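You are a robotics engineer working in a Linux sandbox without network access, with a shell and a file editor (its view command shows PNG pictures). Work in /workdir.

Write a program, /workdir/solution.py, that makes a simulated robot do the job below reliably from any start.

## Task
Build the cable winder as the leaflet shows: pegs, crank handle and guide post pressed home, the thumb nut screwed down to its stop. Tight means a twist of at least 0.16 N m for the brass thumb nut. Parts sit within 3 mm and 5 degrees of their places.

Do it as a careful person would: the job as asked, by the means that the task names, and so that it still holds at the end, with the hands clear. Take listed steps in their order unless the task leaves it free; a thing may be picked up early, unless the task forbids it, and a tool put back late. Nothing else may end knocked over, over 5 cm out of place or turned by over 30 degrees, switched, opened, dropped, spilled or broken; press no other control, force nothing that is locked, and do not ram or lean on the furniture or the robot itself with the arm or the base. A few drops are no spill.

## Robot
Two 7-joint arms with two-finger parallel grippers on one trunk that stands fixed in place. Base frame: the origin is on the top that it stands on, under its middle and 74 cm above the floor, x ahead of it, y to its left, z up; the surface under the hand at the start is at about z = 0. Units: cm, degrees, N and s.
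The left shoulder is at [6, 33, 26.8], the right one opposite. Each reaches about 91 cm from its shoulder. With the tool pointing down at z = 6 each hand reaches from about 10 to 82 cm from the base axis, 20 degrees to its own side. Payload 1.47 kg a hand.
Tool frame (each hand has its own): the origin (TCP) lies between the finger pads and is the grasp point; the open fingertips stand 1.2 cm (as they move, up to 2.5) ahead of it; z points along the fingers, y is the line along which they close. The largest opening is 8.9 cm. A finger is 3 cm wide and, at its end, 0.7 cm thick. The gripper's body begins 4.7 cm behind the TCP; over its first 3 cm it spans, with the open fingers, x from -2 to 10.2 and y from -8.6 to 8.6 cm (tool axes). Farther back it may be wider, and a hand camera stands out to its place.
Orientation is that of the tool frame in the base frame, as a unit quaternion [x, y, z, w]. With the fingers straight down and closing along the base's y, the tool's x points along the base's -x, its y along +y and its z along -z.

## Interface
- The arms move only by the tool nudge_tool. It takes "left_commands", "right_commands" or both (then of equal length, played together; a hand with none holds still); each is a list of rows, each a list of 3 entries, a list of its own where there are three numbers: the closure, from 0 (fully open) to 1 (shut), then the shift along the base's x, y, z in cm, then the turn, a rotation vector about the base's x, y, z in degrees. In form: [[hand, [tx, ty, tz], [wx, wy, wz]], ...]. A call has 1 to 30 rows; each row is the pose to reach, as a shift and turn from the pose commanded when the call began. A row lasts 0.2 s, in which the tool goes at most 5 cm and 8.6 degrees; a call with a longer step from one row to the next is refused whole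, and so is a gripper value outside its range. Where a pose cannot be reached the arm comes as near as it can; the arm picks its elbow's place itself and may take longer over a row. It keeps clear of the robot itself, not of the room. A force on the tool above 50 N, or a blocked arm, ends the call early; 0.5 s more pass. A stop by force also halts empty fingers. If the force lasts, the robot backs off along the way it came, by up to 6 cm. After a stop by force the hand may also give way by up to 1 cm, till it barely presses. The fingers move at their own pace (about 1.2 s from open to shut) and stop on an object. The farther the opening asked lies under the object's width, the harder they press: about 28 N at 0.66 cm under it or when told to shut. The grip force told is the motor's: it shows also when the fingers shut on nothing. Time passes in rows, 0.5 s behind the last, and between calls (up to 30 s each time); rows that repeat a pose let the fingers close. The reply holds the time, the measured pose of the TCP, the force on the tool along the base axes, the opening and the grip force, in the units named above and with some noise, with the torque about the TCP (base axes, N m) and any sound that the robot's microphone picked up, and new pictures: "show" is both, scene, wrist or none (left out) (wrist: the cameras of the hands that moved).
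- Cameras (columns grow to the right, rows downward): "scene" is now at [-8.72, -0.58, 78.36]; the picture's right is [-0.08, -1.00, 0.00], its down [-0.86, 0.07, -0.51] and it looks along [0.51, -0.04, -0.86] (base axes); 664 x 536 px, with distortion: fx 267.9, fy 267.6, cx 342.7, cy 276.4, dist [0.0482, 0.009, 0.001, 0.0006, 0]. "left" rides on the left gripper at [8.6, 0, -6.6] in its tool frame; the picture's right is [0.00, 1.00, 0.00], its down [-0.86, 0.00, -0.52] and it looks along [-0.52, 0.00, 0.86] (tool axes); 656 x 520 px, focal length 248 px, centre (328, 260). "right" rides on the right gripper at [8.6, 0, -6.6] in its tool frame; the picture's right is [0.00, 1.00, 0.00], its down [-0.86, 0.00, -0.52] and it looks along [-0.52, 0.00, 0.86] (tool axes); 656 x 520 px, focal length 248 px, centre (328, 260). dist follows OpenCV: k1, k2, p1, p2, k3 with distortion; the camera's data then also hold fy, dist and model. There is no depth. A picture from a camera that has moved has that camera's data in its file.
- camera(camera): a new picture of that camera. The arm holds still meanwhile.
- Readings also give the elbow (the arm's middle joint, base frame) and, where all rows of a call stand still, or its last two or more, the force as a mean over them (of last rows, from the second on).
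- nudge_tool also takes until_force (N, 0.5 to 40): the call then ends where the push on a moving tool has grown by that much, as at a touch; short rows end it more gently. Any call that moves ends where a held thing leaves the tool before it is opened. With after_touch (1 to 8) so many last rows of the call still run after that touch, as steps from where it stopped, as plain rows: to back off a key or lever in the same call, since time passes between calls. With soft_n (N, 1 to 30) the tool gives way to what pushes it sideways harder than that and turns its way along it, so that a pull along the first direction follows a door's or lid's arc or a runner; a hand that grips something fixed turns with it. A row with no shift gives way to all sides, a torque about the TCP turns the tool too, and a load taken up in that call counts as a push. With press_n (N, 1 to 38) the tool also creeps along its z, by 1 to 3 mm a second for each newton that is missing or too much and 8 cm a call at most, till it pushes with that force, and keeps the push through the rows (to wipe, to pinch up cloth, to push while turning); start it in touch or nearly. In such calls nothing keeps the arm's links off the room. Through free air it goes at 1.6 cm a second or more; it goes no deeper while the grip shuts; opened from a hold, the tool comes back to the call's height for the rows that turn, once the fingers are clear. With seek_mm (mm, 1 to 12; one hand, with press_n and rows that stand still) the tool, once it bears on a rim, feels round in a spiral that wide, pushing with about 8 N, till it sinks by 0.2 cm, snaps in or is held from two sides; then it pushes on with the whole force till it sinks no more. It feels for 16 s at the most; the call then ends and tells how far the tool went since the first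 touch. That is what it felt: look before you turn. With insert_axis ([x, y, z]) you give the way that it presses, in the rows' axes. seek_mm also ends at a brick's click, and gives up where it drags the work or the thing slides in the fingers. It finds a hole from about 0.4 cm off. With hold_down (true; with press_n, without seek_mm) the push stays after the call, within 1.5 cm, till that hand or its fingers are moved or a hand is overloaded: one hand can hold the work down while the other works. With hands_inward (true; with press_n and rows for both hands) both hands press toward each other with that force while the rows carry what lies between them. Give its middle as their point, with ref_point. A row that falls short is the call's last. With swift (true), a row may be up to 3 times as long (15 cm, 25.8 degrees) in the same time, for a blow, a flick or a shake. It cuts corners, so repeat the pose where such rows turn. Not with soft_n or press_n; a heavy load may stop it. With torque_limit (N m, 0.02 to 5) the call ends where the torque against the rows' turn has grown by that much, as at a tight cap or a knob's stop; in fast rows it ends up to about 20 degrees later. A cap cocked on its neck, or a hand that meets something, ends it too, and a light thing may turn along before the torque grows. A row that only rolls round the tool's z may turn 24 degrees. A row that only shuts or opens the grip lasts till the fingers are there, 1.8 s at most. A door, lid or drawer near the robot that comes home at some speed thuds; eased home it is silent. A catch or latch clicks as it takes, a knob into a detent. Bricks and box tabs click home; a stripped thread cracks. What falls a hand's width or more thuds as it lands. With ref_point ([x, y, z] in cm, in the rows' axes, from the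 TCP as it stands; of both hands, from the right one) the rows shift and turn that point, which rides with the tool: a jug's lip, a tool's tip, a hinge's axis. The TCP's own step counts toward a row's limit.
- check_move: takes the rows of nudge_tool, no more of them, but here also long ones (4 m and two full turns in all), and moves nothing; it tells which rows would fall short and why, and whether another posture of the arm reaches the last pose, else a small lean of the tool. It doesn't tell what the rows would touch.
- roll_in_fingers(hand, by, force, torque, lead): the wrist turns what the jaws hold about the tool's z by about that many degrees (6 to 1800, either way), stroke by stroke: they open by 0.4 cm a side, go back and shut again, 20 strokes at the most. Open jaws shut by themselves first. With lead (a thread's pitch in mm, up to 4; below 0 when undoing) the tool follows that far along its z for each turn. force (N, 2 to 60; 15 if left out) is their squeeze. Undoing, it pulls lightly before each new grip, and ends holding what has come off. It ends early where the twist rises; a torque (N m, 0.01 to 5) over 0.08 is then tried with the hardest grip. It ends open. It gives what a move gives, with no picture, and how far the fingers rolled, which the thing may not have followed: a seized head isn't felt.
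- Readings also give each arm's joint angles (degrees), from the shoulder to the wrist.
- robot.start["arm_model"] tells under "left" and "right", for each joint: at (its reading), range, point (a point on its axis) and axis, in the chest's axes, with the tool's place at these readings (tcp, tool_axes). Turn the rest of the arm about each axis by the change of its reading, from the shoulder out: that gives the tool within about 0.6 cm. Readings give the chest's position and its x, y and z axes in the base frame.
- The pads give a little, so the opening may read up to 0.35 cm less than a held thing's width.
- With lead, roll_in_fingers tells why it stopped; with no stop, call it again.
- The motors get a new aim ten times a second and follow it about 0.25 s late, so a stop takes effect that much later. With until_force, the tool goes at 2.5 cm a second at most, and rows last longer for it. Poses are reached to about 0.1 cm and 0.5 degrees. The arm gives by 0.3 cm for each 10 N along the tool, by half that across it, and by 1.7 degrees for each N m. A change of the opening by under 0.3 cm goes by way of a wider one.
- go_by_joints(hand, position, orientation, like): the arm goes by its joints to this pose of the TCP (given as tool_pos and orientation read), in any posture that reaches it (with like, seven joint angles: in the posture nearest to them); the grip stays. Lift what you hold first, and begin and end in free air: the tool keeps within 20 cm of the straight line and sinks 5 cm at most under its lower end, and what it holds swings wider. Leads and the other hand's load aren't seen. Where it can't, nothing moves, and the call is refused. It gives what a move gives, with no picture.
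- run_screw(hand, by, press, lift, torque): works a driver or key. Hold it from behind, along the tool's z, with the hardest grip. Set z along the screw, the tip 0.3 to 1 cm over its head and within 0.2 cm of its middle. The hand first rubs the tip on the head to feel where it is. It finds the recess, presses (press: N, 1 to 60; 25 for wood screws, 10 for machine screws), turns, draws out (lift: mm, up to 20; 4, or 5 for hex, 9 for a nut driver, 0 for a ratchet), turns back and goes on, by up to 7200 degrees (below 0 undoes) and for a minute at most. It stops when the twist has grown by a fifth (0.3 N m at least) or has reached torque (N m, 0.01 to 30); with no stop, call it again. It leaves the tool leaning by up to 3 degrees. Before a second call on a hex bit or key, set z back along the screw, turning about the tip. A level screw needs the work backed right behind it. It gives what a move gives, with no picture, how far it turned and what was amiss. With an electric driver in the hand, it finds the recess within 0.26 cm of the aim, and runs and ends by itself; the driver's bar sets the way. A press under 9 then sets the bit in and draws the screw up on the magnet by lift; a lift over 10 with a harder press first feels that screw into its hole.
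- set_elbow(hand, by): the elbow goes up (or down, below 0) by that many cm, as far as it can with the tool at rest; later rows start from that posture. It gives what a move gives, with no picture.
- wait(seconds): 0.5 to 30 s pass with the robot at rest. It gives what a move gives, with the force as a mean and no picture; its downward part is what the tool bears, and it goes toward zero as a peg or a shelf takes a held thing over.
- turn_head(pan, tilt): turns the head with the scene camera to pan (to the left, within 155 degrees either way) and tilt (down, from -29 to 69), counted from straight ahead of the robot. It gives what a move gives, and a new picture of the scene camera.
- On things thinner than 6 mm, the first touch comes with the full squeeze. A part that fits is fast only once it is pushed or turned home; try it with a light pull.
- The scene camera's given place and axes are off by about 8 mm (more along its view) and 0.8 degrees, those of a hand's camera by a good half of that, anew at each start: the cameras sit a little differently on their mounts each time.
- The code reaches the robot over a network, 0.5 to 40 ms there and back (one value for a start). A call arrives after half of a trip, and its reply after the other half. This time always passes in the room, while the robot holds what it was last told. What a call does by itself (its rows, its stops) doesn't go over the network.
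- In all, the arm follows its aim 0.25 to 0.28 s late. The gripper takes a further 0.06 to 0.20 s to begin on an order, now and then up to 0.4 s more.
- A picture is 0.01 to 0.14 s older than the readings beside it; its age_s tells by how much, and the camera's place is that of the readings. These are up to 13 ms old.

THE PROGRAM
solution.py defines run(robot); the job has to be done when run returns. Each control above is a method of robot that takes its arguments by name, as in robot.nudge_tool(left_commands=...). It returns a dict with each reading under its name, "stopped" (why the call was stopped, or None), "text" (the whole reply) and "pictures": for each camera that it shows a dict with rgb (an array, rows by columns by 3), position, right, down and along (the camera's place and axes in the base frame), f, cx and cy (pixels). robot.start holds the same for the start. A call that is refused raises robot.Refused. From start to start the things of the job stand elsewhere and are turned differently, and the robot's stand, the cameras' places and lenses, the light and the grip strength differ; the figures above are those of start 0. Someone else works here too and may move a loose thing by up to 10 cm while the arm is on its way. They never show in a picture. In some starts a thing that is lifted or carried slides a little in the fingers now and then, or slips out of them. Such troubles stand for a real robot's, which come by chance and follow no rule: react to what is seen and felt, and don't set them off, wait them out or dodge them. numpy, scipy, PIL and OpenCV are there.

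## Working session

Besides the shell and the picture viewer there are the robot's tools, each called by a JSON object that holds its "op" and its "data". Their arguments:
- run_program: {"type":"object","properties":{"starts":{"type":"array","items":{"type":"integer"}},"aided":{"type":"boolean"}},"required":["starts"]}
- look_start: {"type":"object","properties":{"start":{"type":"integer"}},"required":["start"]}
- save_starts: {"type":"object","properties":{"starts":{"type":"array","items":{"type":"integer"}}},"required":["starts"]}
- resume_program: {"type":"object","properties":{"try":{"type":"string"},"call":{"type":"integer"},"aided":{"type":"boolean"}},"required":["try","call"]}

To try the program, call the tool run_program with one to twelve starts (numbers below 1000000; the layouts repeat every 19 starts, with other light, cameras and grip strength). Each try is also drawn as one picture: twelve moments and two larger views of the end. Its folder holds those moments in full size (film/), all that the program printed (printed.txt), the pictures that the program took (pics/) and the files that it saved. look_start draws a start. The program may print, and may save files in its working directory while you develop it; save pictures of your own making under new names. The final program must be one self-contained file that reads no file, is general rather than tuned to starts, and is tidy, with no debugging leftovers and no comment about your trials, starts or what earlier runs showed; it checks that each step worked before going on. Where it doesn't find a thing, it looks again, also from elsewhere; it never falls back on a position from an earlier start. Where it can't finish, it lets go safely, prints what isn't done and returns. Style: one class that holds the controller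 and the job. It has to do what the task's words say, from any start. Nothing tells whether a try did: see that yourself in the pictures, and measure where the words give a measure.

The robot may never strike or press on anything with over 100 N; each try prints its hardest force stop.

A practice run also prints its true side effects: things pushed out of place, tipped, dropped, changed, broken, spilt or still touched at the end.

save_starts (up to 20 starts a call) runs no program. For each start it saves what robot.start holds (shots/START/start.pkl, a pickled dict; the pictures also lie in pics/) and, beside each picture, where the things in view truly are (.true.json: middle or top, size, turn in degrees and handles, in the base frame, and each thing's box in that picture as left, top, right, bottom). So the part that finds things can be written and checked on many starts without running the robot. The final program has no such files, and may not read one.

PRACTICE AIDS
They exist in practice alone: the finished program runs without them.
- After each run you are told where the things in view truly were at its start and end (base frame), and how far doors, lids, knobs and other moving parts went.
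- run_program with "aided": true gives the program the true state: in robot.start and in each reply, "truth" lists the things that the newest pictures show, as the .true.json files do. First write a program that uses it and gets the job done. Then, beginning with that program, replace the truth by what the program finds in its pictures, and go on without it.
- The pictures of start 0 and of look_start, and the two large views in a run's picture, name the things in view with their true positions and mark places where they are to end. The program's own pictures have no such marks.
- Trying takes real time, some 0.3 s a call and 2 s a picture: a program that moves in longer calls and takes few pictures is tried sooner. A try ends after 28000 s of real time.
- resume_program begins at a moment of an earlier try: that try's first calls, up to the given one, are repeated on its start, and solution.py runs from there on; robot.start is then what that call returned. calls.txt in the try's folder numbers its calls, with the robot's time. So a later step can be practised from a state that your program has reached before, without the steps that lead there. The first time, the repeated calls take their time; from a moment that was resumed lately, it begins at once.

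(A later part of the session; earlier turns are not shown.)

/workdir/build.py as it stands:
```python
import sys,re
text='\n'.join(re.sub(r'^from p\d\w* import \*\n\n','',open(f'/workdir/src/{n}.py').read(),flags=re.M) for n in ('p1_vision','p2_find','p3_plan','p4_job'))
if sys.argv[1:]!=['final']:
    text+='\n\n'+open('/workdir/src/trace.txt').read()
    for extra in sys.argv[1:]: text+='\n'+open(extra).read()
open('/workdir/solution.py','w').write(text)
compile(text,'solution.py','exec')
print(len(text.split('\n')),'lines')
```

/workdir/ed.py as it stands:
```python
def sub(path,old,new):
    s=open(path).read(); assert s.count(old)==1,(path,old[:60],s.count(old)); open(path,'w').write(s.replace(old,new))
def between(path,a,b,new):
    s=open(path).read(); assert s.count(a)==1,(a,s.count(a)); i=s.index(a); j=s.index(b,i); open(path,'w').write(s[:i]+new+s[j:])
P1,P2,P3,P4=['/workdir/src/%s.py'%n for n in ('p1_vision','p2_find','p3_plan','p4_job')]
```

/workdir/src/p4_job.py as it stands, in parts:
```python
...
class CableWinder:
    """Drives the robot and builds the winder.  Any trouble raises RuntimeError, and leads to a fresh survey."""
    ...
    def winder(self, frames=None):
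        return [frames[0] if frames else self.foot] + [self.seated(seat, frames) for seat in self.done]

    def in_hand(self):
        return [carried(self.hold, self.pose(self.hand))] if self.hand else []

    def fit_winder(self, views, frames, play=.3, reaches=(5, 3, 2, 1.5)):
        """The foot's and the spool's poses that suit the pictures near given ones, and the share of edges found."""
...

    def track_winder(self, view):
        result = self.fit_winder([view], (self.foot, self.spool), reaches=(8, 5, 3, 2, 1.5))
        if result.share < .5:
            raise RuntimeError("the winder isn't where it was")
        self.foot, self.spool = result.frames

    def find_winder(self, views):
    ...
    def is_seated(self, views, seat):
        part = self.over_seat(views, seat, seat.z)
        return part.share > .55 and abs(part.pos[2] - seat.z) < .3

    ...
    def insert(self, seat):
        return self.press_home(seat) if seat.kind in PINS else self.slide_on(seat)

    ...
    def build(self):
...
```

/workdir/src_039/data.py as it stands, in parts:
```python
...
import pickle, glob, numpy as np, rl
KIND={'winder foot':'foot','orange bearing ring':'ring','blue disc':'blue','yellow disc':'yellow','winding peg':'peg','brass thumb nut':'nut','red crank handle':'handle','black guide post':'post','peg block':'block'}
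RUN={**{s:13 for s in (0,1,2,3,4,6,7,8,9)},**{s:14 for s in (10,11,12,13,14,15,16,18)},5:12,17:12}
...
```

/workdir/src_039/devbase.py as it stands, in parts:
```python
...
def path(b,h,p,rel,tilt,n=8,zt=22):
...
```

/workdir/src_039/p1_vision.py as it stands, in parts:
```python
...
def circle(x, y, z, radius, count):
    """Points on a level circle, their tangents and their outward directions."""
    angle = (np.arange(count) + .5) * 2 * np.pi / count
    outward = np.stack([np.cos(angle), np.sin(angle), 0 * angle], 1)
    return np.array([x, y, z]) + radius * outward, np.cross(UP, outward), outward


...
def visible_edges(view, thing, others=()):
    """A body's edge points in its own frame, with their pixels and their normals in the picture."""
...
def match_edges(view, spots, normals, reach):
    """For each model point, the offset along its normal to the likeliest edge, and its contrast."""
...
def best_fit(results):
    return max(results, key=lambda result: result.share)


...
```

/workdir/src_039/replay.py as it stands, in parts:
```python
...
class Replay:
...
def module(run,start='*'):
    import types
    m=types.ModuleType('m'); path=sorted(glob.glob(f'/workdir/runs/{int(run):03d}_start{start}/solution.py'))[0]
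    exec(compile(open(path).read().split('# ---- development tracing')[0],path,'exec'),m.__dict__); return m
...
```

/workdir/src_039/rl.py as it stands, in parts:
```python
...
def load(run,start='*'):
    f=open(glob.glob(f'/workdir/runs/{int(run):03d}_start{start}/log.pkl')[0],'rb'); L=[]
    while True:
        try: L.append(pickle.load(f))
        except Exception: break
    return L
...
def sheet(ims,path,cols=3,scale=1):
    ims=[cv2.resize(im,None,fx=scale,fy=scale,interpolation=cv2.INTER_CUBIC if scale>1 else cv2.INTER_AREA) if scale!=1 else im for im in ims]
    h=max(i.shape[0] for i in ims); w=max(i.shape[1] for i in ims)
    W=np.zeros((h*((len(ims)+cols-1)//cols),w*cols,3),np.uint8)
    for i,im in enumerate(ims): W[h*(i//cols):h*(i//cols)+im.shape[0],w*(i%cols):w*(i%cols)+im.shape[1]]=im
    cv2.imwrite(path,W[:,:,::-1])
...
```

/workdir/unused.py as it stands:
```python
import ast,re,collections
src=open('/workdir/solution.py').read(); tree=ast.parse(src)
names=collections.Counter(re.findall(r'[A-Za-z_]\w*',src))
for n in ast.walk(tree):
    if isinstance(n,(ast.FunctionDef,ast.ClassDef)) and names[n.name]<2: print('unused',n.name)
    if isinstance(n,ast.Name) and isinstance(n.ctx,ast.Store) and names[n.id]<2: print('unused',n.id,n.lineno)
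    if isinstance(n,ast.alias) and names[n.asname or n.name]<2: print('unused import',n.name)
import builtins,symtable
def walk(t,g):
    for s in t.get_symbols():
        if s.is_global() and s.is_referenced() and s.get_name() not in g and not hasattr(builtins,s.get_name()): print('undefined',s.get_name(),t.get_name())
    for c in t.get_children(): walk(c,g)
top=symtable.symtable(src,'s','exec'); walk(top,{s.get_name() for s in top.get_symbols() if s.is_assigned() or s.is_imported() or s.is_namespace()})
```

```bash
cd /workdir && grep -n "track_winder\|^Trouble\|^MOUNT\|^PICK\|^SET_DOWN\|^The \|take_stock" runs/042_start404/printed.txt | cut -c1-190; grep -h "\* track_winder" runs/042_start405/printed.txt | sed "s/.*\['//" | tr '\n' ' '
```

```text
31:  * take_stock missing []; block[ 31.56 -54.41  -0.  ] blue[ 14.56 -17.79  -0.  ] yellow[ 32.98 -13.86   0.  ] ring[ 36.58 -41.57  -0.  ] nut[ 45.69 -45.6   -0.  ] post[ 18.44 -44.79   0.
37:  * track_winder [ 23.31 -36.06] 179.7 spool [0. 0.] 179.8 ['0.87/244']
68:  * take_stock missing []; block[ 31.54 -54.44  -0.  ] blue[ 14.55 -17.77  -0.  ] yellow[ 33.   -13.85   0.  ] ring[ 36.57 -41.61  -0.  ] nut[ 45.68 -45.66  -0.  ] post[ 18.4  -44.86   0.
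71:PICK right ring at [ 36.57 -41.61  -0.  ] tilt -18 swing -74 cost 1.7
85:MOUNT right ring at [ 26.57 -37.02   4.9 ] tilt -19 swing -78 cost 0.0
89:  * track_winder [ 26.47 -36.81] 179.1 spool [0. 0.] 179.7 ['0.87/243']
94:  * track_winder [ 26.49 -36.84] 179.0 spool [0. 0.] 179.7 ['0.87/238']
106:The ring is mounted.
108:PICK right blue at [ 14.55 -17.77  -0.  ] tilt -18 swing -27 cost 1.2
123:MOUNT right blue at [ 26.49 -36.82   3.  ] tilt -18 swing 10 cost 0.3
127:  * track_winder [ 26.49 -37.01] 178.9 spool [-0.01 -0.  ] 179.7 ['0.79/244']
132:  * track_winder [ 26.48 -37.  ] 179.0 spool [-0.   -0.01] 179.7 ['0.77/221']
147:  * track_winder [ 26.5  -36.98] 179.0 spool [-0.02  0.02] 179.7 ['0.75/213']
160:The blue is mounted.
162:PICK right peg at [ 35.04 -21.63   0.  ] tilt 0 swing 9 cost 0.0
176:MOUNT right peg at [ 29.46 -36.93   3.2 ] tilt 0 swing 8 cost 1.0
180:  * track_winder [ 26.48 -36.87] 179.4 spool [0.01 0.03] 179.0 ['0.84/391']
185:  * track_winder [ 26.42 -36.87] 179.6 spool [0.03 0.04] 178.8 ['0.83/270']
196:The peg is mounted.
198:PICK right peg at [ 39.13 -36.16   0.  ] tilt 0 swing -70 cost 0.0
212:MOUNT right peg at [ 26.4  -39.89   3.2 ] tilt 0 swing -71 cost 1.7
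216:  * track_winder [ 26.47 -36.74] 179.4 spool [-0.02 -0.02] 179.5 ['0.76/472']
221:  * track_winder [ 26.46 -36.71] 179.4 spool [-0.03 -0.06] 178.1 ['0.79/323']
232:The peg is mounted.
234:PICK right peg at [  9.74 -59.74   0.  ] tilt -35 swing 95 cost 2.3
249:MOUNT right peg at [ 26.32 -33.74   3.2 ] tilt -35 swing 92 cost 0.8
253:  * track_winder [ 26.53 -36.88] -179.9 spool [0.01 0.06] -176.8 ['0.76/539']
258:  * track_winder [ 26.53 -36.88] -178.7 spool [0.05 0.02] -175.0 ['0.65/406']
269:The peg is mounted.
271:PICK right peg at [ 35.77 -29.88   0.  ] tilt -18 swing 24 cost 1.2
285:MOUNT right peg at [ 23.61 -37.18   3.2 ] tilt -18 swing 4 cost 6.7
289:  * track_winder [ 26.45 -36.89] 179.4 spool [-0.01 -0.02] -175.8 ['0.75/641']
294:  * track_winder [ 26.41 -36.96] 179.4 spool [ 0.02 -0.02] -175.5 ['0.58/572']
305:The peg is mounted.
307:PICK right yellow at [ 33.   -13.85   0.  ] tilt -18 swing 11 cost 1.2
321:MOUNT right yellow at [ 26.43 -36.88   7.6 ] tilt -18 swing 61 cost 0.4
325:  * track_winder [ 26.5  -36.97] 179.6 spool [0.05 0.02] -171.8 ['0.68/573']
330:  * track_winder [ 26.52 -36.95] 179.6 spool [0.02 0.03] -171.8 ['0.60/501']
342:The yellow is mounted.
344:PICK right nut at [ 45.68 -45.66  -0.  ] tilt 0 swing 63 cost 0.0
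358:MOUNT right nut at [ 26.48 -36.91  11.  ] tilt -1 swing 68 cost 0.0
362:  * track_winder [ 26.51 -36.89] -180.0 spool [-0.02  0.02] -167.4 ['0.78/476']
367:  * track_winder [ 26.49 -36.93] 180.0 spool [-0.    0.03] -167.2 ['0.81/432']
386:The nut is mounted.
388:PICK right handle at [ 48.31 -33.26   0.  ] tilt 0 swing -45 cost 0.1
402:MOUNT right handle at [ 23.58 -35.01   7.65] tilt 0 swing -26 cost 3.4
406:  * track_winder [ 26.44 -36.78] 179.7 spool [-0.05  0.01] -167.5 ['0.78/449']
411:  * track_winder [ 26.41 -36.78] 179.9 spool [-0.04  0.02] -167.5 ['0.69/405']
424:The handle is mounted.
426:PICK right post at [ 18.4  -44.86   0.  ] tilt -35 swing -74 cost 4.3
440:MOUNT right post at [ 17.94 -36.7    0.55] tilt -35 swing -71 cost 2.1
444:  * track_winder [ 26.53 -36.69] 179.1 spool [-0.01 -0.04] -179.8 ['0.71/578']
449:  * track_winder failed ['0.43/686']
450:Trouble: the winder isn't where it was.
461:Trouble: the right hand was stopped in row 1 (right hand): the held thing left the tool; the commanded pose is now the measured one.
488:  * take_stock missing []; block[ 31.56 -54.43  -0.  ] post[ 43.92 -56.     0.69] ['0.33/488']
491:PICK right post at [ 43.92 -56.     0.69] tilt 18 swing -13 cost 3.7
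505:SET_DOWN 
514:PICK right post at [ 35.42 -13.42   0.69] tilt 55 swing -59 cost 1.8
528:MOUNT right post at [ 18.04 -36.78   0.55] tilt -31 swing -66 cost 4.3
533:  * track_winder [ 26.5  -36.67] 179.6 spool [-0.01 -0.08] -179.7 ['0.77/625']
538:  * track_winder failed ['0.44/714']
539:Trouble: the winder isn't where it was.
565:  * take_stock missing []; block[ 31.55 -54.42  -0.  ] ['0.83/753']
569:MOUNT right post at [ 18.04 -36.81   0.55] tilt -30 swing -65 cost 5.5
573:  * track_winder [ 26.5  -36.68] 179.6 spool [-0.01 -0.05] -179.7 ['0.77/621']
578:  * track_winder failed ['0.48/700']
579:Trouble: the winder isn't where it was.
604:  * take_stock missing []; block[ 31.53 -54.44  -0.  ] ['0.82/761']
608:MOUNT right post at [ 18.05 -36.82   0.55] tilt -29 swing -66 cost 6.7
612:  * track_winder [ 26.51 -36.68] 179.6 spool [-0.02 -0.06] -179.9 ['0.77/624']
617:  * track_winder [ 26.49 -36.67] 179.2 spool [-0.01 -0.05] -179.1 ['0.50/698']
628:The post is mounted.
635:The cable winder is built.
0.88/243'] 0.88/236'] 0.57/243'] 0.52/228'] 0.88/405'] 0.80/298'] 0.78/458'] 0.79/264'] 0.67/514'] 0.74/342'] 0.91/555'] 0.88/352'] 0.72/528'] 0.66/425'] 0.70/454'] 0.80/444'] 0.81/405'] 0.89/425'] 0.88/370'] 0.92/385'] 0.72/242'] 
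```

```bash
cd /workdir && grep -H "\* track_winder failed" runs/0[234]*/printed.txt | cut -c6-100; grep -h "\* track_winder \[" runs/0[34]*/printed.txt runs/02[5-9]*/printed.txt | sed "s/.*\['//; s/\/.*//" | sort -n | awk '{a[NR]=$1} END{print NR; for(p=1;p<=50;p+=(p<10?1:10)) printf "%d%%:%s ", p, a[int(NR*p/100)]; print ""}'; grep -n "^def fit(" -A62 src/p1_vision.py | cut -d- -f2-; cat src/replay.py src/rl.py
```

```text
021_start21/printed.txt:  * track_winder failed ['0.10/244']
024_start5/printed.txt:  * track_winder failed ['0.06/242']
042_start404/printed.txt:  * track_winder failed ['0.43/686']
042_start404/printed.txt:  * track_winder failed ['0.44/714']
042_start404/printed.txt:  * track_winder failed ['0.48/700']
748
1%:0.57 2%:0.59 3%:0.63 4%:0.64 5%:0.65 6%:0.67 7%:0.68 8%:0.69 9%:0.70 10%:0.71 20%:0.76 30%:0.79 40%:0.81 50%:0.83 
338:def fit(scene, spread, reaches, others=lambda x: []):
    """Fit parameters so that model edges lie on the pictures' edges.

    scene(x) lists (view, body) pairs and others(x) the bodies that may hide them; spread is how far each
    parameter is expected to be from 0, and reaches how many pixels away an edge is sought in each round.
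    The result holds x, its standard errors, and for each pair the share of edge points found.
    """
    spread = np.array(spread, float)
    x = np.zeros(len(spread))
    for reach in reaches:
        targets = []
        for view, thing in scene(x):
            points, spots, normals = visible_edges(view, thing, others(x))
            offsets, contrast = match_edges(view, spots, normals, reach)
            targets.append((points, normals, np.sum(spots * normals, 1) + offsets, contrast))

        def misses(x):
            return np.concatenate([np.sum(project(view, thing.pos + points @ thing.rot.T) * normals, 1) - aim
                                   for (view, thing), (points, normals, aim, _) in zip(scene(x), targets)])

        contrast = np.concatenate([target[3] for target in targets])
        miss = misses(x)
        slopes = np.stack([(misses(x + 1e-3 * axis) - miss) / 1e-3 for axis in np.eye(len(x))], 1)
        step = np.zeros(len(x))
        for width in np.geomspace(reach, max(.35, reach / 6), 6):
            weights = np.clip(contrast / .04, 0, 1) ** 2 / (1 + ((miss + slopes @ step) / width) ** 2) ** 2
            normal = slopes.T @ (slopes * weights[:, None]) + np.diag(spread ** -2)
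            step = -np.linalg.solve(normal, slopes.T @ (weights * miss) + x / spread ** 2)
        x = x + step
    found = (np.abs(miss + slopes @ step) < .8) * np.clip(contrast / .02 - .5, 0, 1)
    shares = np.split(found, np.cumsum([len(target[0]) for target in targets])[:-1])
    return Record(x=x, error=np.sqrt(np.diag(np.linalg.inv(normal))), counts=np.array([len(s) for s in shares]),
                  shares=np.array([s.sum() / max(len(s), 1) for s in shares]), share=found.sum() / max(len(found), 1))


def best_fit(results):
    return max(results, key=lambda result: result.share)


def mounted(view, correction):
    """A hand camera's view with a correction (shift and turn, in the tool's axes) of its mount."""
    return Record(**{**vars(view), "eye": view.tool_pos + view.tool_rot @ (CAMERA + correction[:3]),
                     "axes": turn(view.tool_rot @ correction[3:]) @ view.given_axes})


def make_view(reply, name):
    picture = reply["pictures"][name]
    axes = np.array([picture["right"], picture["down"], picture["along"]], float).T
    view = Record(hand=None, rgb=picture["rgb"], eye=np.array(picture["position"], float), axes=axes, given_axes=axes,
                  image=cv2.GaussianBlur(picture["rgb"].astype(np.float32), (0, 0), .6),
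                  focal=np.array([picture["f"], picture.get("fy", picture["f"])], float),
                  centre=np.array([picture["cx"], picture["cy"]], float) - .5,
                  size=np.array(picture["rgb"].shape[1::-1]),
                  dist=np.array(picture["dist"], float) if "dist" in picture else None)
    if name != "scene":
        view.hand, view.boxes = name, gripper_boxes(reply[name + "_grip_width"] + .16)[:-1]
        view.tool_pos, view.tool_rot = tool_reading(reply, name)
    return view
import sys; sys.path.insert(0,'/workdir/src')
import pickle,glob,cv2,numpy as np
def load(run,start='*'):
    f=open(sorted(glob.glob(f'/workdir/runs/{int(run):03d}_start{start}/log.pkl'))[0],'rb'); L=[]
    while True:
        try: L.append(pickle.load(f))
        except Exception: break
    return L
def decoded(r):
    r=dict(r)
    if r.get('pictures'): r['pictures']={h:{**p,'rgb':cv2.imdecode(p['rgb'],1)} for h,p in r['pictures'].items()}
    return r
class End(BaseException): pass
class Replay:
    class Refused(Exception): pass
    def __init__(s,L,stop=None): s.L=L; s.n=0; s.start=decoded(L[0][2]); s.stop=stop or len(L)-1
    def __getattr__(s,name):
        def g(**k):
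            if s.n>=s.stop: raise End()
            s.n+=1; n,k0,r=s.L[s.n]
            if n=='refused': raise s.Refused(r['text'])
            if n!=name or set(k)!=set(k0): print('MISMATCH',s.n,name,list(k),n,list(k0)); raise End()
            return decoded(r)
        return g
def module(run,start='*'):
    import types
    m=types.ModuleType('m'); path=sorted(glob.glob(f'/workdir/runs/{int(run):03d}_start{start}/solution.py'))[0]
    exec(compile(open(path).read().split('# ---- development tracing')[0],path,'exec'),m.__dict__); return m
def state(run,start,call):
    """the job object of a try as it stood when call+1 was about to be made"""
    m=module(run,start); L=load(run,start); j=m.CableWinder(Replay(L,call))
    try: j.build()
    except End: pass
    return m,j,L
import pickle, numpy as np, glob
from scipy.spatial.transform import Rotation as Rot
def load(run,start='*'):
    f=open(glob.glob(f'/workdir/runs/{int(run):03d}_start{start}/log.pkl')[0],'rb'); L=[]
    while True:
        try: L.append(pickle.load(f))
        except Exception: break
    return L
import cv2
def sheet(ims,path,cols=3,scale=1):
    ims=[cv2.resize(im,None,fx=scale,fy=scale,interpolation=cv2.INTER_CUBIC if scale>1 else cv2.INTER_AREA) if scale!=1 else im for im in ims]
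    h=max(i.shape[0] for i in ims); w=max(i.shape[1] for i in ims)
    W=np.zeros((h*((len(ims)+cols-1)//cols),w*cols,3),np.uint8)
    for i,im in enumerate(ims): W[h*(i//cols):h*(i//cols)+im.shape[0],w*(i%cols):w*(i%cols)+im.shape[1]]=im
    cv2.imwrite(path,W[:,:,::-1])
def pic(L,i,h=None):
    P=L[i][2]['pictures']; return P[h] if h else list(P.values())[0]
def overlay(V,view,things,half=None,at=None,zoom=4,others=()):
    im=(255*(view.rgb/255.)**0.75).astype(np.uint8)
    if at is None:
        t=things[0]; h=max(z for r,z in V.PROFILE.get(t.kind,[(0,1)]))
        at=V.project(view,(t.pos+t.rot[:,2]*h/2)[None])[0]
    if half is None:
        s=V.visible_edges(view,things[0])[1]
        if len(s): at=(s.min(0)+s.max(0))/2; half=int(np.max(s.max(0)-s.min(0))/2+12)
        else: half=50
    N=480; z=N/(2*half)
    M=np.array([[z,0,N/2-z*at[0]],[0,z,N/2-z*at[1]]])
    out=cv2.warpAffine(im,M,(N,N),flags=cv2.INTER_CUBIC)
    for t in things:
        for s in V.visible_edges(view,t,others)[1]:
            q=M@[s[0],s[1],1]; cv2.circle(out,(int(q[0]*16),int(q[1]*16)),20,(255,0,255) if t.kind not in('handle',) else (0,255,0),-1,cv2.LINE_AA,4)
    return out
```

```bash
cd /workdir && sed -n '/^def make_view/,/^def fit(/p' src/p1_vision.py
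```

```text
def make_view(reply, name):
    picture = reply["pictures"][name]
    axes = np.array([picture["right"], picture["down"], picture["along"]], float).T
    view = Record(hand=None, rgb=picture["rgb"], eye=np.array(picture["position"], float), axes=axes, given_axes=axes,
                  image=cv2.GaussianBlur(picture["rgb"].astype(np.float32), (0, 0), .6),
                  focal=np.array([picture["f"], picture.get("fy", picture["f"])], float),
                  centre=np.array([picture["cx"], picture["cy"]], float) - .5,
                  size=np.array(picture["rgb"].shape[1::-1]),
                  dist=np.array(picture["dist"], float) if "dist" in picture else None)
    if name != "scene":
        view.hand, view.boxes = name, gripper_boxes(reply[name + "_grip_width"] + .16)[:-1]
        view.tool_pos, view.tool_rot = tool_reading(reply, name)
    return view
```

```bash
cd /workdir && sed -n 446,450p runs/042_start404/printed.txt | cut -c1-150; sed -n '/^def visible_edges/,/^def fit(/p' src/p1_vision.py; cat > t50.py <<'EOF'
import sys; sys.path.insert(0,'src')
from replay import *
import rl,re,io,contextlib
def failing(run,start):
    m=module(run,start); L=load(run,start); out=[]
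    tw=m.CableWinder.track_winder
    def g(s,view):
        res=s.fit_winder([view],(s.foot,s.spool),reaches=(8,5,3,2,1.5))
        out.append((res.share,view,s.winder(res.frames),s.in_hand(),s.robot.n)); tw(s,view)
    m.CableWinder.track_winder=g
    j=m.CableWinder(Replay(L))
    with contextlib.redirect_stdout(io.StringIO()):
        try: j.build()
        except End: pass
    return m,out
ims=[]
for run,start,k in ((42,404,2),(42,405,2)):
    m,out=failing(run,start)
    for share,view,things,held,n in sorted(out,key=lambda o:o[0])[:k]:
        im=cv2.resize((255*(view.rgb/255.)**.6).astype(np.uint8),None,fx=2,fy=2,interpolation=cv2.INTER_CUBIC); txt=[]; allp=[]
        for t in things:
            p,s,nrm=m.visible_edges(view,t,things+held); off,c=m.match_edges(view,s,nrm,1.5)
            ok=(abs(off)<.8)*np.clip(c/.02-.5,0,1); txt.append('%s %.2f/%d'%(t.kind,ok.mean() if len(ok) else 0,len(ok))); allp+=list(s)
            for q,o,cc in zip(s,off,c): cv2.circle(im,(int((q[0]*2+.5)*16),int((q[1]*2+.5)*16)),20,(0,255,0) if abs(o)<.8 and cc>.02 else (0,120,255) if cc<=.02 else (255,0,0),-1,cv2.LINE_AA,4)
        print(start,n,'%.2f'%share,txt); c=(np.min(allp,0)+np.max(allp,0)).astype(int); x=np.clip(c[0]-400,0,512); y=np.clip(c[1]-330,0,380)
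        ims.append(im[y:y+660,x:x+800])
rl.sheet(ims,'v/low.png',2)
EOF
python3 t50.py
```

```text
   371 t848 nudge r 1 [18.09, -37.29, 11.24] F [-0.2, -0.2, -0.1] w 1.79 21.3 e51 until_force=6  
   372 t849 nudge r 1 [18.08, -37.28, 11.24] F [0.0, 0.7, -0.7] w 1.79 21.8 e51 show=wrist  
  * track_hold post [4.64 0.07 7.54] [-0.59  0.   -0.81] first 0.95 best 0.95 TRUE [ 2.81 -0.05  4.44] tilt 1/0 err [-0.26  0.13  0.23] ['0.95/107']
  * track_winder failed ['0.43/686']
Trouble: the winder isn't where it was.
def visible_edges(view, thing, others=()):
    """A body's edge points in its own frame, with their pixels and their normals in the picture."""
    points, tangents, outward = model_edges(thing.kind, (view.eye - thing.pos) @ thing.rot)
    world = thing.pos + points @ thing.rot.T
    seen = in_sight(view, world + .04 * outward @ thing.rot.T, [thing, *others])
    spots = project(view, world[seen])
    along = unit(project(view, world[seen] + .01 * tangents[seen] @ thing.rot.T) - spots)
    return points[seen], spots, along[:, ::-1] * [1, -1]


def match_edges(view, spots, normals, reach):
    """For each model point, the offset along its normal to the likeliest edge, and its contrast."""
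    offsets = np.arange(-reach - 1.5, reach + 1.51, .5)
    lines = spots[:, None] + normals[:, None] * offsets[:, None]
    colours = sum(sample(view.image, lines + side * normals[:, None, ::-1] * [1, -1]) for side in (-1, 0, 1)) / 3
    change = np.linalg.norm(colours[:, 2:] - colours[:, :-2], axis=-1)
    contrast = change / (np.linalg.norm(colours[:, 1:-1], axis=-1) + 40)
    middle, offsets = change[:, 1:-1], offsets[2:-2]
    peaks = (middle >= change[:, :-2]) & (middle >= change[:, 2:])
    merit = peaks * np.sqrt(contrast[:, 1:-1]) * np.exp(-.5 * (offsets / reach) ** 2)
    best, rows = merit.argmax(1), np.arange(len(spots))
    before, peak, after = (change[rows, best + i] for i in range(3))
    shift = np.clip(.5 * (before - after) / np.minimum(before - 2 * peak + after, -1e-6), -.5, .5)
    return offsets[best] + .5 * shift, contrast[rows, best + 1] * peaks[rows, best]


def fit(scene, spread, reaches, others=lambda x: []):
404 254 0.57 ['foot 0.57/145', 'ring 0.00/0', 'blue 0.66/187', 'peg 0.57/84', 'peg 0.61/82', 'peg 0.31/75']
404 281 0.62 ['foot 0.50/110', 'ring 0.00/0', 'blue 0.78/180', 'peg 0.49/85', 'peg 0.70/20', 'peg 0.52/85', 'peg 0.48/21']
405 81 0.51 ['foot 0.67/154', 'ring 0.21/74']
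405 78 0.57 ['foot 0.67/173', 'ring 0.24/75']
```

```bash
cd /workdir && sed -i 's/with contextlib.redirect_stdout(io.StringIO()):/if 1:/' t50.py && python3 t50.py 2>&1 | tail -30
```

```text
The ring is mounted.
The blue is mounted.
The peg is mounted.
The peg is mounted.
The peg is mounted.
The peg is mounted.
The yellow is mounted.
Trouble: the right hand fell short.
MISMATCH 295 nudge_tool ['right_commands'] nudge_tool ['right_commands', 'show']
404 254 0.57 ['foot 0.57/145', 'ring 0.00/0', 'blue 0.66/187', 'peg 0.57/84', 'peg 0.61/82', 'peg 0.31/75']
404 281 0.62 ['foot 0.50/110', 'ring 0.00/0', 'blue 0.78/180', 'peg 0.49/85', 'peg 0.70/20', 'peg 0.52/85', 'peg 0.48/21']
The ring is mounted.
The blue is mounted.
The peg is mounted.
The peg is mounted.
The peg is mounted.
The peg is mounted.
The yellow is mounted.
The nut is mounted.
The handle is mounted.
Trouble: the right hand fell short.
MISMATCH 322 nudge_tool ['right_commands'] nudge_tool ['right_commands', 'show']
405 81 0.51 ['foot 0.67/154', 'ring 0.21/74']
405 78 0.57 ['foot 0.67/173', 'ring 0.24/75']
```

View /workdir/v/low.png

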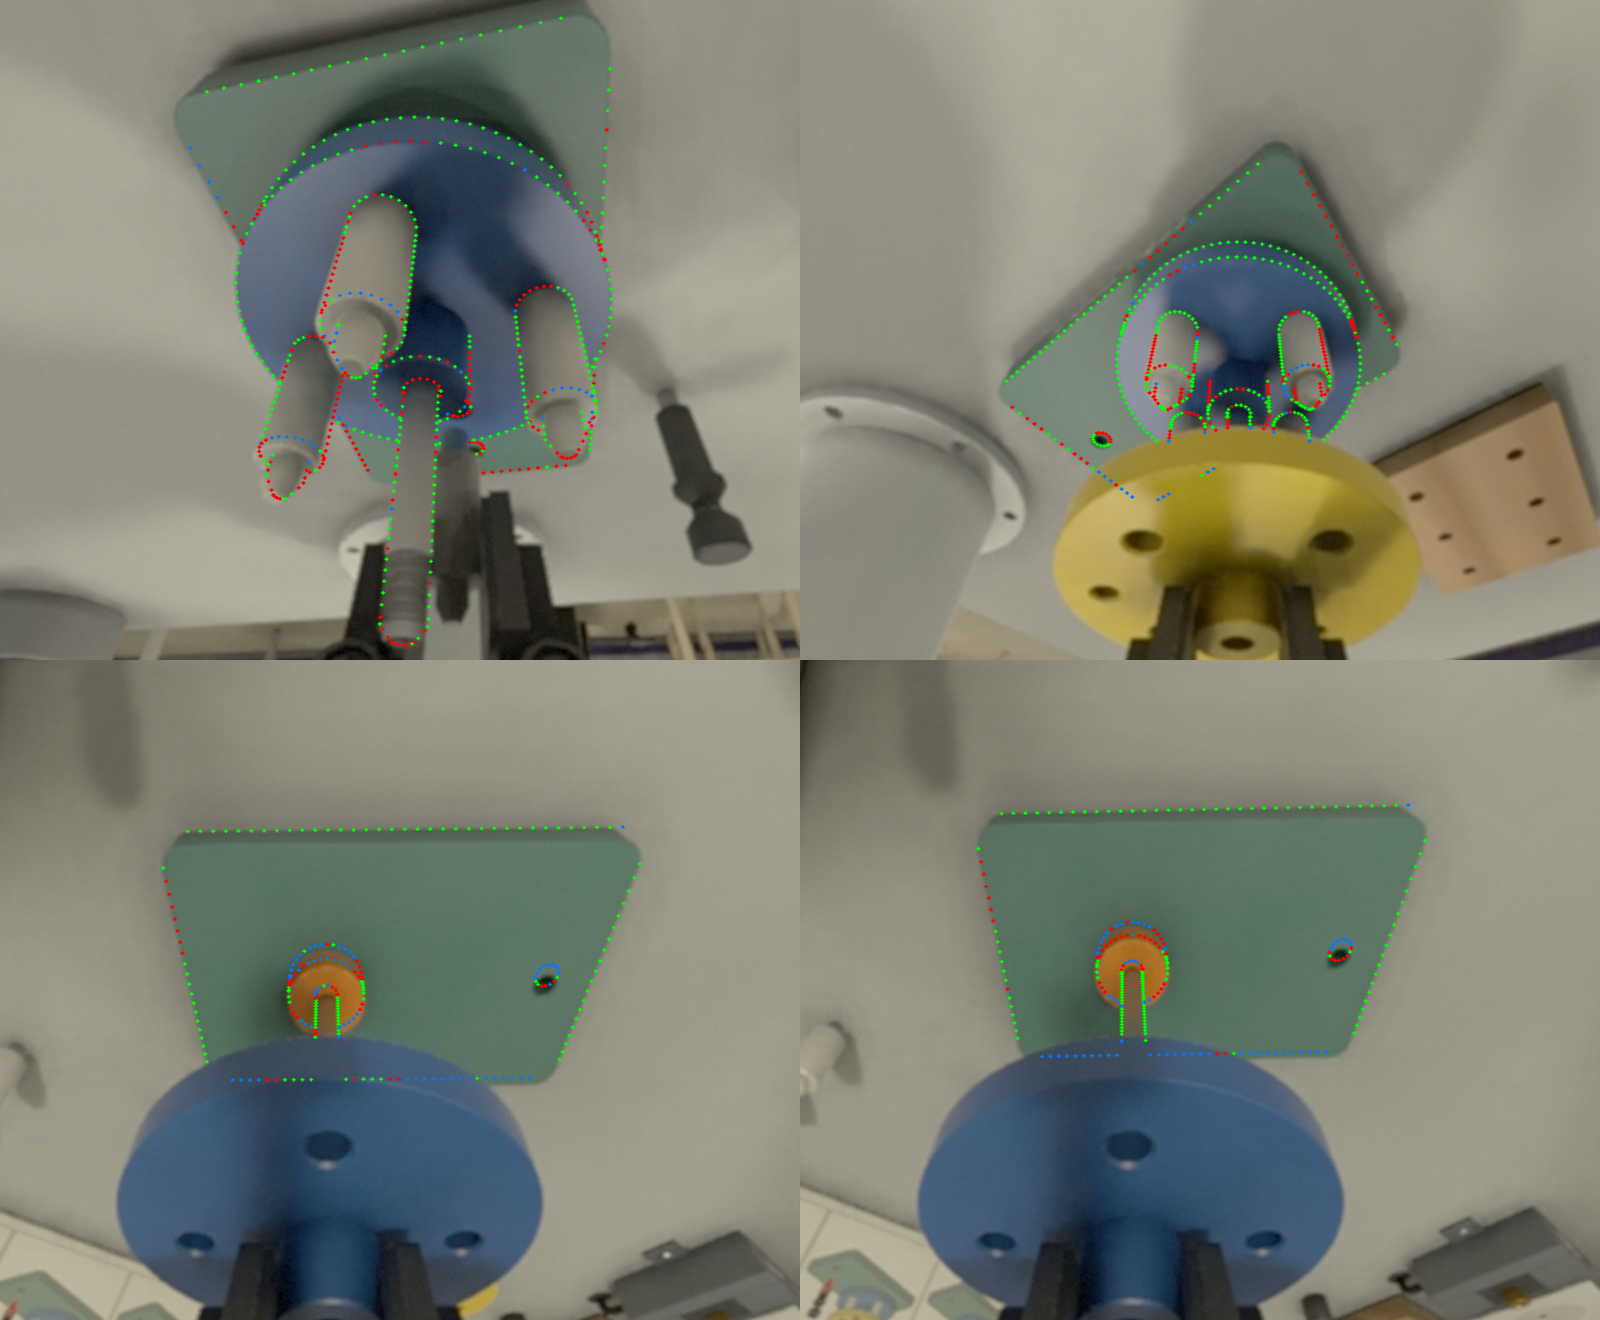

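```bash
cd /workdir && nproc && cat > t51.py <<'EOF'
import os; os.environ['OMP_NUM_THREADS']='1'; os.environ['OPENBLAS_NUM_THREADS']='1'
import sys; sys.path.insert(0,'src')
from replay import *
import io,contextlib,multiprocessing as mp
def one(arg):
    run,start=arg
    m=module(run,start); L=load(run,start); out=[]
    fw=m.CableWinder.fit_winder
    def g(s,views,frames,play=.3,reaches=(5,3,2,1.5)):
        res=fw(s,views,frames,play,reaches)
        if reaches[0]==8:
            T=[t for t in s.reply.get('truth') or [] if 'winder foot' in t['name']]
            row=[]
            for r in (res,fw(s,views,frames,play,(3,2,1.5)),fw(s,views,frames,play,(4,2,1.5))):
                f=r.frames[0]
                if T:
                    a=np.radians(T[0]['turn']); ax=np.array(T[0]['centre'][:2])-2.44*np.array([np.cos(a),np.sin(a)])
                    e=np.linalg.norm(f.pos[:2]-ax)
                else: e=np.nan
                row+=[r.share,e,np.linalg.norm(f.pos-res.frames[0].pos)]
            out.append((run,start,s.robot.n,len(s.done),*row))
        return res
    m.CableWinder.fit_winder=g
    j=m.CableWinder(Replay(L))
    with contextlib.redirect_stdout(io.StringIO()):
        try: j.build()
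        except End: pass
        except Exception as e: print(repr(e),file=sys.stderr)
    return out
if __name__=='__main__':
    jobs=[(int(p[5:8]),p.split('start')[1].split('/')[0]) for p in sorted(glob.glob('runs/042*/log.pkl')+glob.glob('runs/03[234]*/log.pkl'))]
    with mp.Pool(4) as P: R=sum(P.map(one,jobs,1),[])
    pickle.dump(R,open('v/fits.pkl','wb')); print(len(jobs),len(R))
EOF
python3 - <<'EOF'
import sys; sys.path.insert(0,'/workdir/src')
from replay import *
L=load(42,405)
print([t for t in L[0][2]['truth'] if 'foot' in t['name']])
EOF
```

```text
2
[{'name': 'winder foot', 'centre': [25.6, 2.2, 5.8], 'size': [15.6, 9.6, 11.6], 'yaw': 130.0, 'tilt': 0, 'foot_top_z': [0.0, 11.6]}]
```

```bash
cd /workdir && sed -i "s/T\[0\]\['turn'\]/T[0]['yaw']/; s/2.44\*/2.4*/; s/mp.Pool(4)/mp.Pool(2)/; s/+glob.glob('runs\/03\[234\]\*\/log.pkl')/+glob.glob('runs\/034*\/log.pkl')/" t51.py && time timeout 560 python3 t51.py; python3 - <<'EOF'
import pickle,numpy as np
R=pickle.load(open('/workdir/v/fits.pkl','rb')); A=np.array([r[2:] for r in R],float)
np.set_printoptions(precision=2,suppress=True,linewidth=150)
for name,i in (('wide',2),('3',5),('4',8)): print(name,'share',np.percentile(A[:,i],[0,1,5,50]),'err',np.nanpercentile(A[:,i+1],[50,90,99,100]))
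for i in (5,8):
    pick=A[:,i]>A[:,2]; print('best of',np.percentile(np.maximum(A[:,i],A[:,2]),[0,1,5,50]),np.nanpercentile(np.where(pick,A[:,i+1],A[:,3]),[50,90,99,100]))
for r,a in zip(R,A):
    if abs(a[2]-a[5])>.08: print(r[:2],a)
EOF
```

```text
12 350
wide share [0.43 0.51 0.64 0.84] err [0.08 0.14 0.21 0.36]
3 share [0.43 0.49 0.64 0.84] err [0.08 0.14 0.21 0.36]
4 share [0.43 0.51 0.64 0.84] err [0.08 0.14 0.21 0.36]
best of [0.44 0.51 0.65 0.84] [0.08 0.14 0.21 0.36]
best of [0.44 0.51 0.64 0.84] [0.08 0.14 0.21 0.36]
(42, '404') [224.     4.     0.76   0.09   0.     0.67   0.06   0.13   0.75   0.08   0.01]
(42, '405') [78.    1.    0.57  0.31  0.    0.77  0.05  0.3   0.76  0.05  0.3 ]
(42, '405') [92.    2.    0.63  0.29  0.    0.43  0.31  0.02  0.61  0.29  0.  ]
(42, '405') [120.     3.     0.81   0.13   0.     0.71   0.12   0.01   0.81   0.13   0.  ]
(42, '405') [162.     4.     0.67   0.1    0.     0.77   0.06   0.06   0.77   0.06   0.06]
(42, '405') [267.     7.     0.8    0.13   0.     0.68   0.13   0.     0.67   0.13   0.  ]
real	7m38.744s
user	14m44.722s
sys	0m10.872s
```

```bash
cd /workdir && grep -n "reaches=(8" src/p4_job.py && python3 - <<'EOF'
import pickle,numpy as np
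R=pickle.load(open('/workdir/v/fits.pkl','rb')); A=np.array([r[2:] for r in R],float)
np.set_printoptions(precision=2,suppress=True,linewidth=150)
for r,a in zip(R,A):
    if a[3]>.2 or a[2]<.55: print(r[:2],a)
EOF
grep -n "isn't seen at its seat" -B6 runs/042_start401/printed.txt | cut -c1-170
```

```text
176:        result = self.fit_winder([view], (self.foot, self.spool), reaches=(8, 5, 3, 2, 1.5))
644:        result = self.fit_winder([view], (self.foot, self.spool), reaches=(8, 5, 3, 2, 1.5))
(42, '214') [242.     5.     0.55   0.09   0.     0.55   0.09   0.     0.55   0.09   0.  ]
(42, '214') [358.     9.     0.52   0.13   0.     0.52   0.13   0.     0.52   0.13   0.  ]
(42, '400') [337.     9.     0.53   0.05   0.     0.52   0.04   0.02   0.52   0.04   0.02]
(42, '401') [329.     8.     0.91   0.21   0.     0.91   0.2    0.     0.91   0.21   0.  ]
(42, '401') [360.     9.     0.61   0.21   0.     0.61   0.21   0.     0.61   0.21   0.  ]
(42, '404') [372.     9.     0.43   0.14   0.     0.44   0.14   0.     0.44   0.14   0.  ]
(42, '404') [457.     9.     0.44   0.12   0.     0.43   0.11   0.     0.43   0.12   0.  ]
(42, '404') [499.     9.     0.48   0.15   0.     0.48   0.15   0.     0.48   0.15   0.  ]
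(42, '404') [540.     9.     0.5    0.13   0.     0.5    0.13   0.     0.5    0.13   0.  ]
(42, '405') [78.    1.    0.57  0.31  0.    0.77  0.05  0.3   0.76  0.05  0.3 ]
(42, '405') [81.    1.    0.52  0.36  0.    0.53  0.36  0.    0.52  0.36  0.  ]
(42, '405') [92.    2.    0.63  0.29  0.    0.43  0.31  0.02  0.61  0.29  0.  ]
(42, '405') [227.     6.     0.66   0.2    0.     0.67   0.2    0.     0.66   0.2    0.  ]
(42, '405') [252.     7.     0.72   0.21   0.     0.73   0.21   0.     0.72   0.21   0.  ]
444-   366 t772 nudge r 8 [12.57, 3.26, 7.52] F [-3.1, -3.9, 13.4] w 1.76 22.0 e56 press_n=13  snap
445-   367 t774 nudge r 3 [12.57, 3.25, 7.52] F [0.0, -0.6, -0.1] w 2.77 0.1 e56  
446-   368 t775 nudge r 7 [12.58, 3.14, 17.12] F [0.2, -0.5, 0.5] w 2.77 0.1 e55  
447-   369 t776 nudge r 1 [12.56, 3.13, 17.07] F [0.0, -0.3, -0.3] w 2.77 0.0 e55 show=wrist  
448-  * is_seated ('post', False, array([ 0.01,  0.01, -0.34, -0.  ])) ['0.75/77']
449-  * complete failed ['0.75/77']
450:Trouble: the post isn't seen at its seat.
```

```bash
cd /workdir && cat > e7.py <<'EOF'
from ed import *
sub(P4,'''    def track_winder(self, view):
        result = self.fit_winder([view], (self.foot, self.spool), reaches=(8, 5, 3, 2, 1.5))
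        if result.share < .5:
            raise RuntimeError("the winder isn't where it was")
        self.foot, self.spool = result.frames
''','''    def sees_winder(self, view):
        """Bring the winder's pose up to date with a picture.  Returns False if it isn't near its last place."""
        result = best_fit(self.fit_winder([view], (self.foot, self.spool), reaches=reaches)
                          for reaches in ((8, 5, 3, 2, 1.5), (4, 2, 1.5)))
        if result.share > .36:
            self.foot, self.spool = result.frames
        return result.share > .36

    def track_winder(self, view):
        if not self.sees_winder(view):
            raise RuntimeError("the winder isn't where it was")
''')
sub(P4,'''        result = self.fit_winder([view], (self.foot, self.spool), reaches=(8, 5, 3, 2, 1.5))
        self.foot, self.spool = result.frames
        if result.share < .5 or not self.is_seated([view], seat):
''','''        if not (self.sees_winder(view) and self.is_seated([view], seat)):
''')
sub(P4,"abs(part.pos[2] - seat.z) < .3","-.5 < part.pos[2] - seat.z < .3")
EOF
PYTHONPATH=/workdir python3 e7.py && grep -n "fit_winder(" src/p4_job.py
```

```text
164:    def fit_winder(self, views, frames, play=.3, reaches=(5, 3, 2, 1.5)):
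177:        result = best_fit(self.fit_winder([view], (self.foot, self.spool), reaches=reaches)
190:            return best_fit(self.fit_winder(views, frames, .5, (6, 4, 2, 1.5)) for frames in guesses)
```

```bash
cd /workdir && cat > e8.py <<'EOF'
from ed import *
sub(P4,"def fit_winder(self, views, frames, play=.3, reaches=(5, 3, 2, 1.5)):","def fit_winder(self, views, frames, play, reaches):")
sub(P4,"(self.foot, self.spool), reaches=reaches)","(self.foot, self.spool), .3, reaches)")
EOF
PYTHONPATH=/workdir python3 e8.py && python3 build.py final && python3 unused.py; awk 'length>120' solution.py; python3 -m pyflakes solution.py 2>&1 | head; cp solution.py v/solution_043.py; rm -rf src_043; cp -r src src_043; md5sum solution.py; diff v/solution_039.py solution.py
```

```text
1658 lines
unused __init__
python3.13: No module named pyflakes
47335c1f404089e7c2775b9a2ccafdf7  solution.py
883a884,893
> def sweep_start(hand, pos, solid):
>     """The attitude from which the tool's half turn to the right keeps best away from some points."""
>     def merit(swing):
>         poses = [(pos, attitude(outward + swing - angle)) for angle in range(0, 181, 15)]
>         return min(5, *(gap(solid, pose, 4.5) for pose in poses)) - abs(swing - 90) / 100
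> 
>     outward = bearing(pos - SHOULDER[hand])
>     return attitude(outward + max(range(45, 136, 15), key=merit))
> 
> 
1066c1076
<     def fit_winder(self, views, frames, play=.3, reaches=(5, 3, 2, 1.5)):
---
>     def fit_winder(self, views, frames, play, reaches):
1076a1087,1094
>     def sees_winder(self, view):
>         """Bring the winder's pose up to date with a picture.  Returns False if it isn't near its last place."""
>         result = best_fit(self.fit_winder([view], (self.foot, self.spool), .3, reaches)
>                           for reaches in ((8, 5, 3, 2, 1.5), (4, 2, 1.5)))
>         if result.share > .36:
>             self.foot, self.spool = result.frames
>         return result.share > .36
> 
1078,1079c1096
<         result = self.fit_winder([view], (self.foot, self.spool), reaches=(8, 5, 3, 2, 1.5))
<         if result.share < .5:
---
>         if not self.sees_winder(view):
1081d1097
<         self.foot, self.spool = result.frames
1108c1124
<         return part.share > .55 and abs(part.pos[2] - seat.z) < .3
---
>         return part.share > .55 and -.5 < part.pos[2] - seat.z < .3
1494,1505c1510,1518
<     def tighten(self):
<         """Screw the nut down until the twist shows that it has met its stop."""
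<         hand, width = self.hand, self.hold.width
<         pos, rot = self.pose(hand)
<         height = min(RELEASE["nut"], self.in_hand()[0].pos[2]) + GRIP_HEIGHTS["nut"][0] + fingertip(width)
<         centred = np.append(self.foot.pos[:2], height), attitude(heading_of(rot))
<         self.hand = self.hold = None
<         if np.linalg.norm(centred[0] - pos) > .25 or rot[2, 2] > -.999:
<             self.set_opening(hand, width + 1)
<             self.move(hand, [centred])
<         before = self.wound(hand)
<         for _ in range(4):
---
>     def tighten(self, seat):
>         """Screw the nut down until the twist shows its stop, and a fresh grip turns it no farther."""
>         hand, height = self.hand, self.in_hand()[0].pos[2]
>         above = GRIP_HEIGHTS["nut"][0] + fingertip(self.hold.width)
>         rot = sweep_start(hand, self.pose(hand)[0], robot_points(self.reply["head pan, tilt"][0]))
>         self.let_go(1)
>         for _ in range(6):
>             pos = np.append(self.foot.pos[:2], np.clip(height, seat.z, RELEASE["nut"]) + above)
>             self.move(hand, arc(hand, self.pose(hand), (pos, rot), self.wound(hand)))
1508c1521,1522
<             if self.reply["stopped"]:
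---
>             height, stopped = self.pose(hand)[0][2] - above, self.reply["stopped"]
>             if stopped and "rose to the torque" not in stopped:
1510,1514c1524,1527
<         self.tight = "rose to the torque" in str(self.reply["stopped"])
<         angles = np.linspace(self.wound(hand) - before, 0, 4)[1:]
<         self.move(hand, [(centred[0], turn(angle * UP) @ centred[1]) for angle in angles])
<         if not self.tight:
<             raise RuntimeError("the nut didn't come tight")
---
>             self.tight = bool(stopped) and self.reply["fingers rolled"] < 45
>             if self.tight:
>                 return
>         raise RuntimeError("the nut didn't come tight")
1543c1556
<             self.tighten()
---
>             self.tighten(seat)
1549,1551c1562
<         result = self.fit_winder([view], (self.foot, self.spool), reaches=(8, 5, 3, 2, 1.5))
<         self.foot, self.spool = result.frames
<         if result.share < .5 or not self.is_seated([view], seat):
---
>         if not (self.sees_winder(view) and self.is_seated([view], seat)):
```

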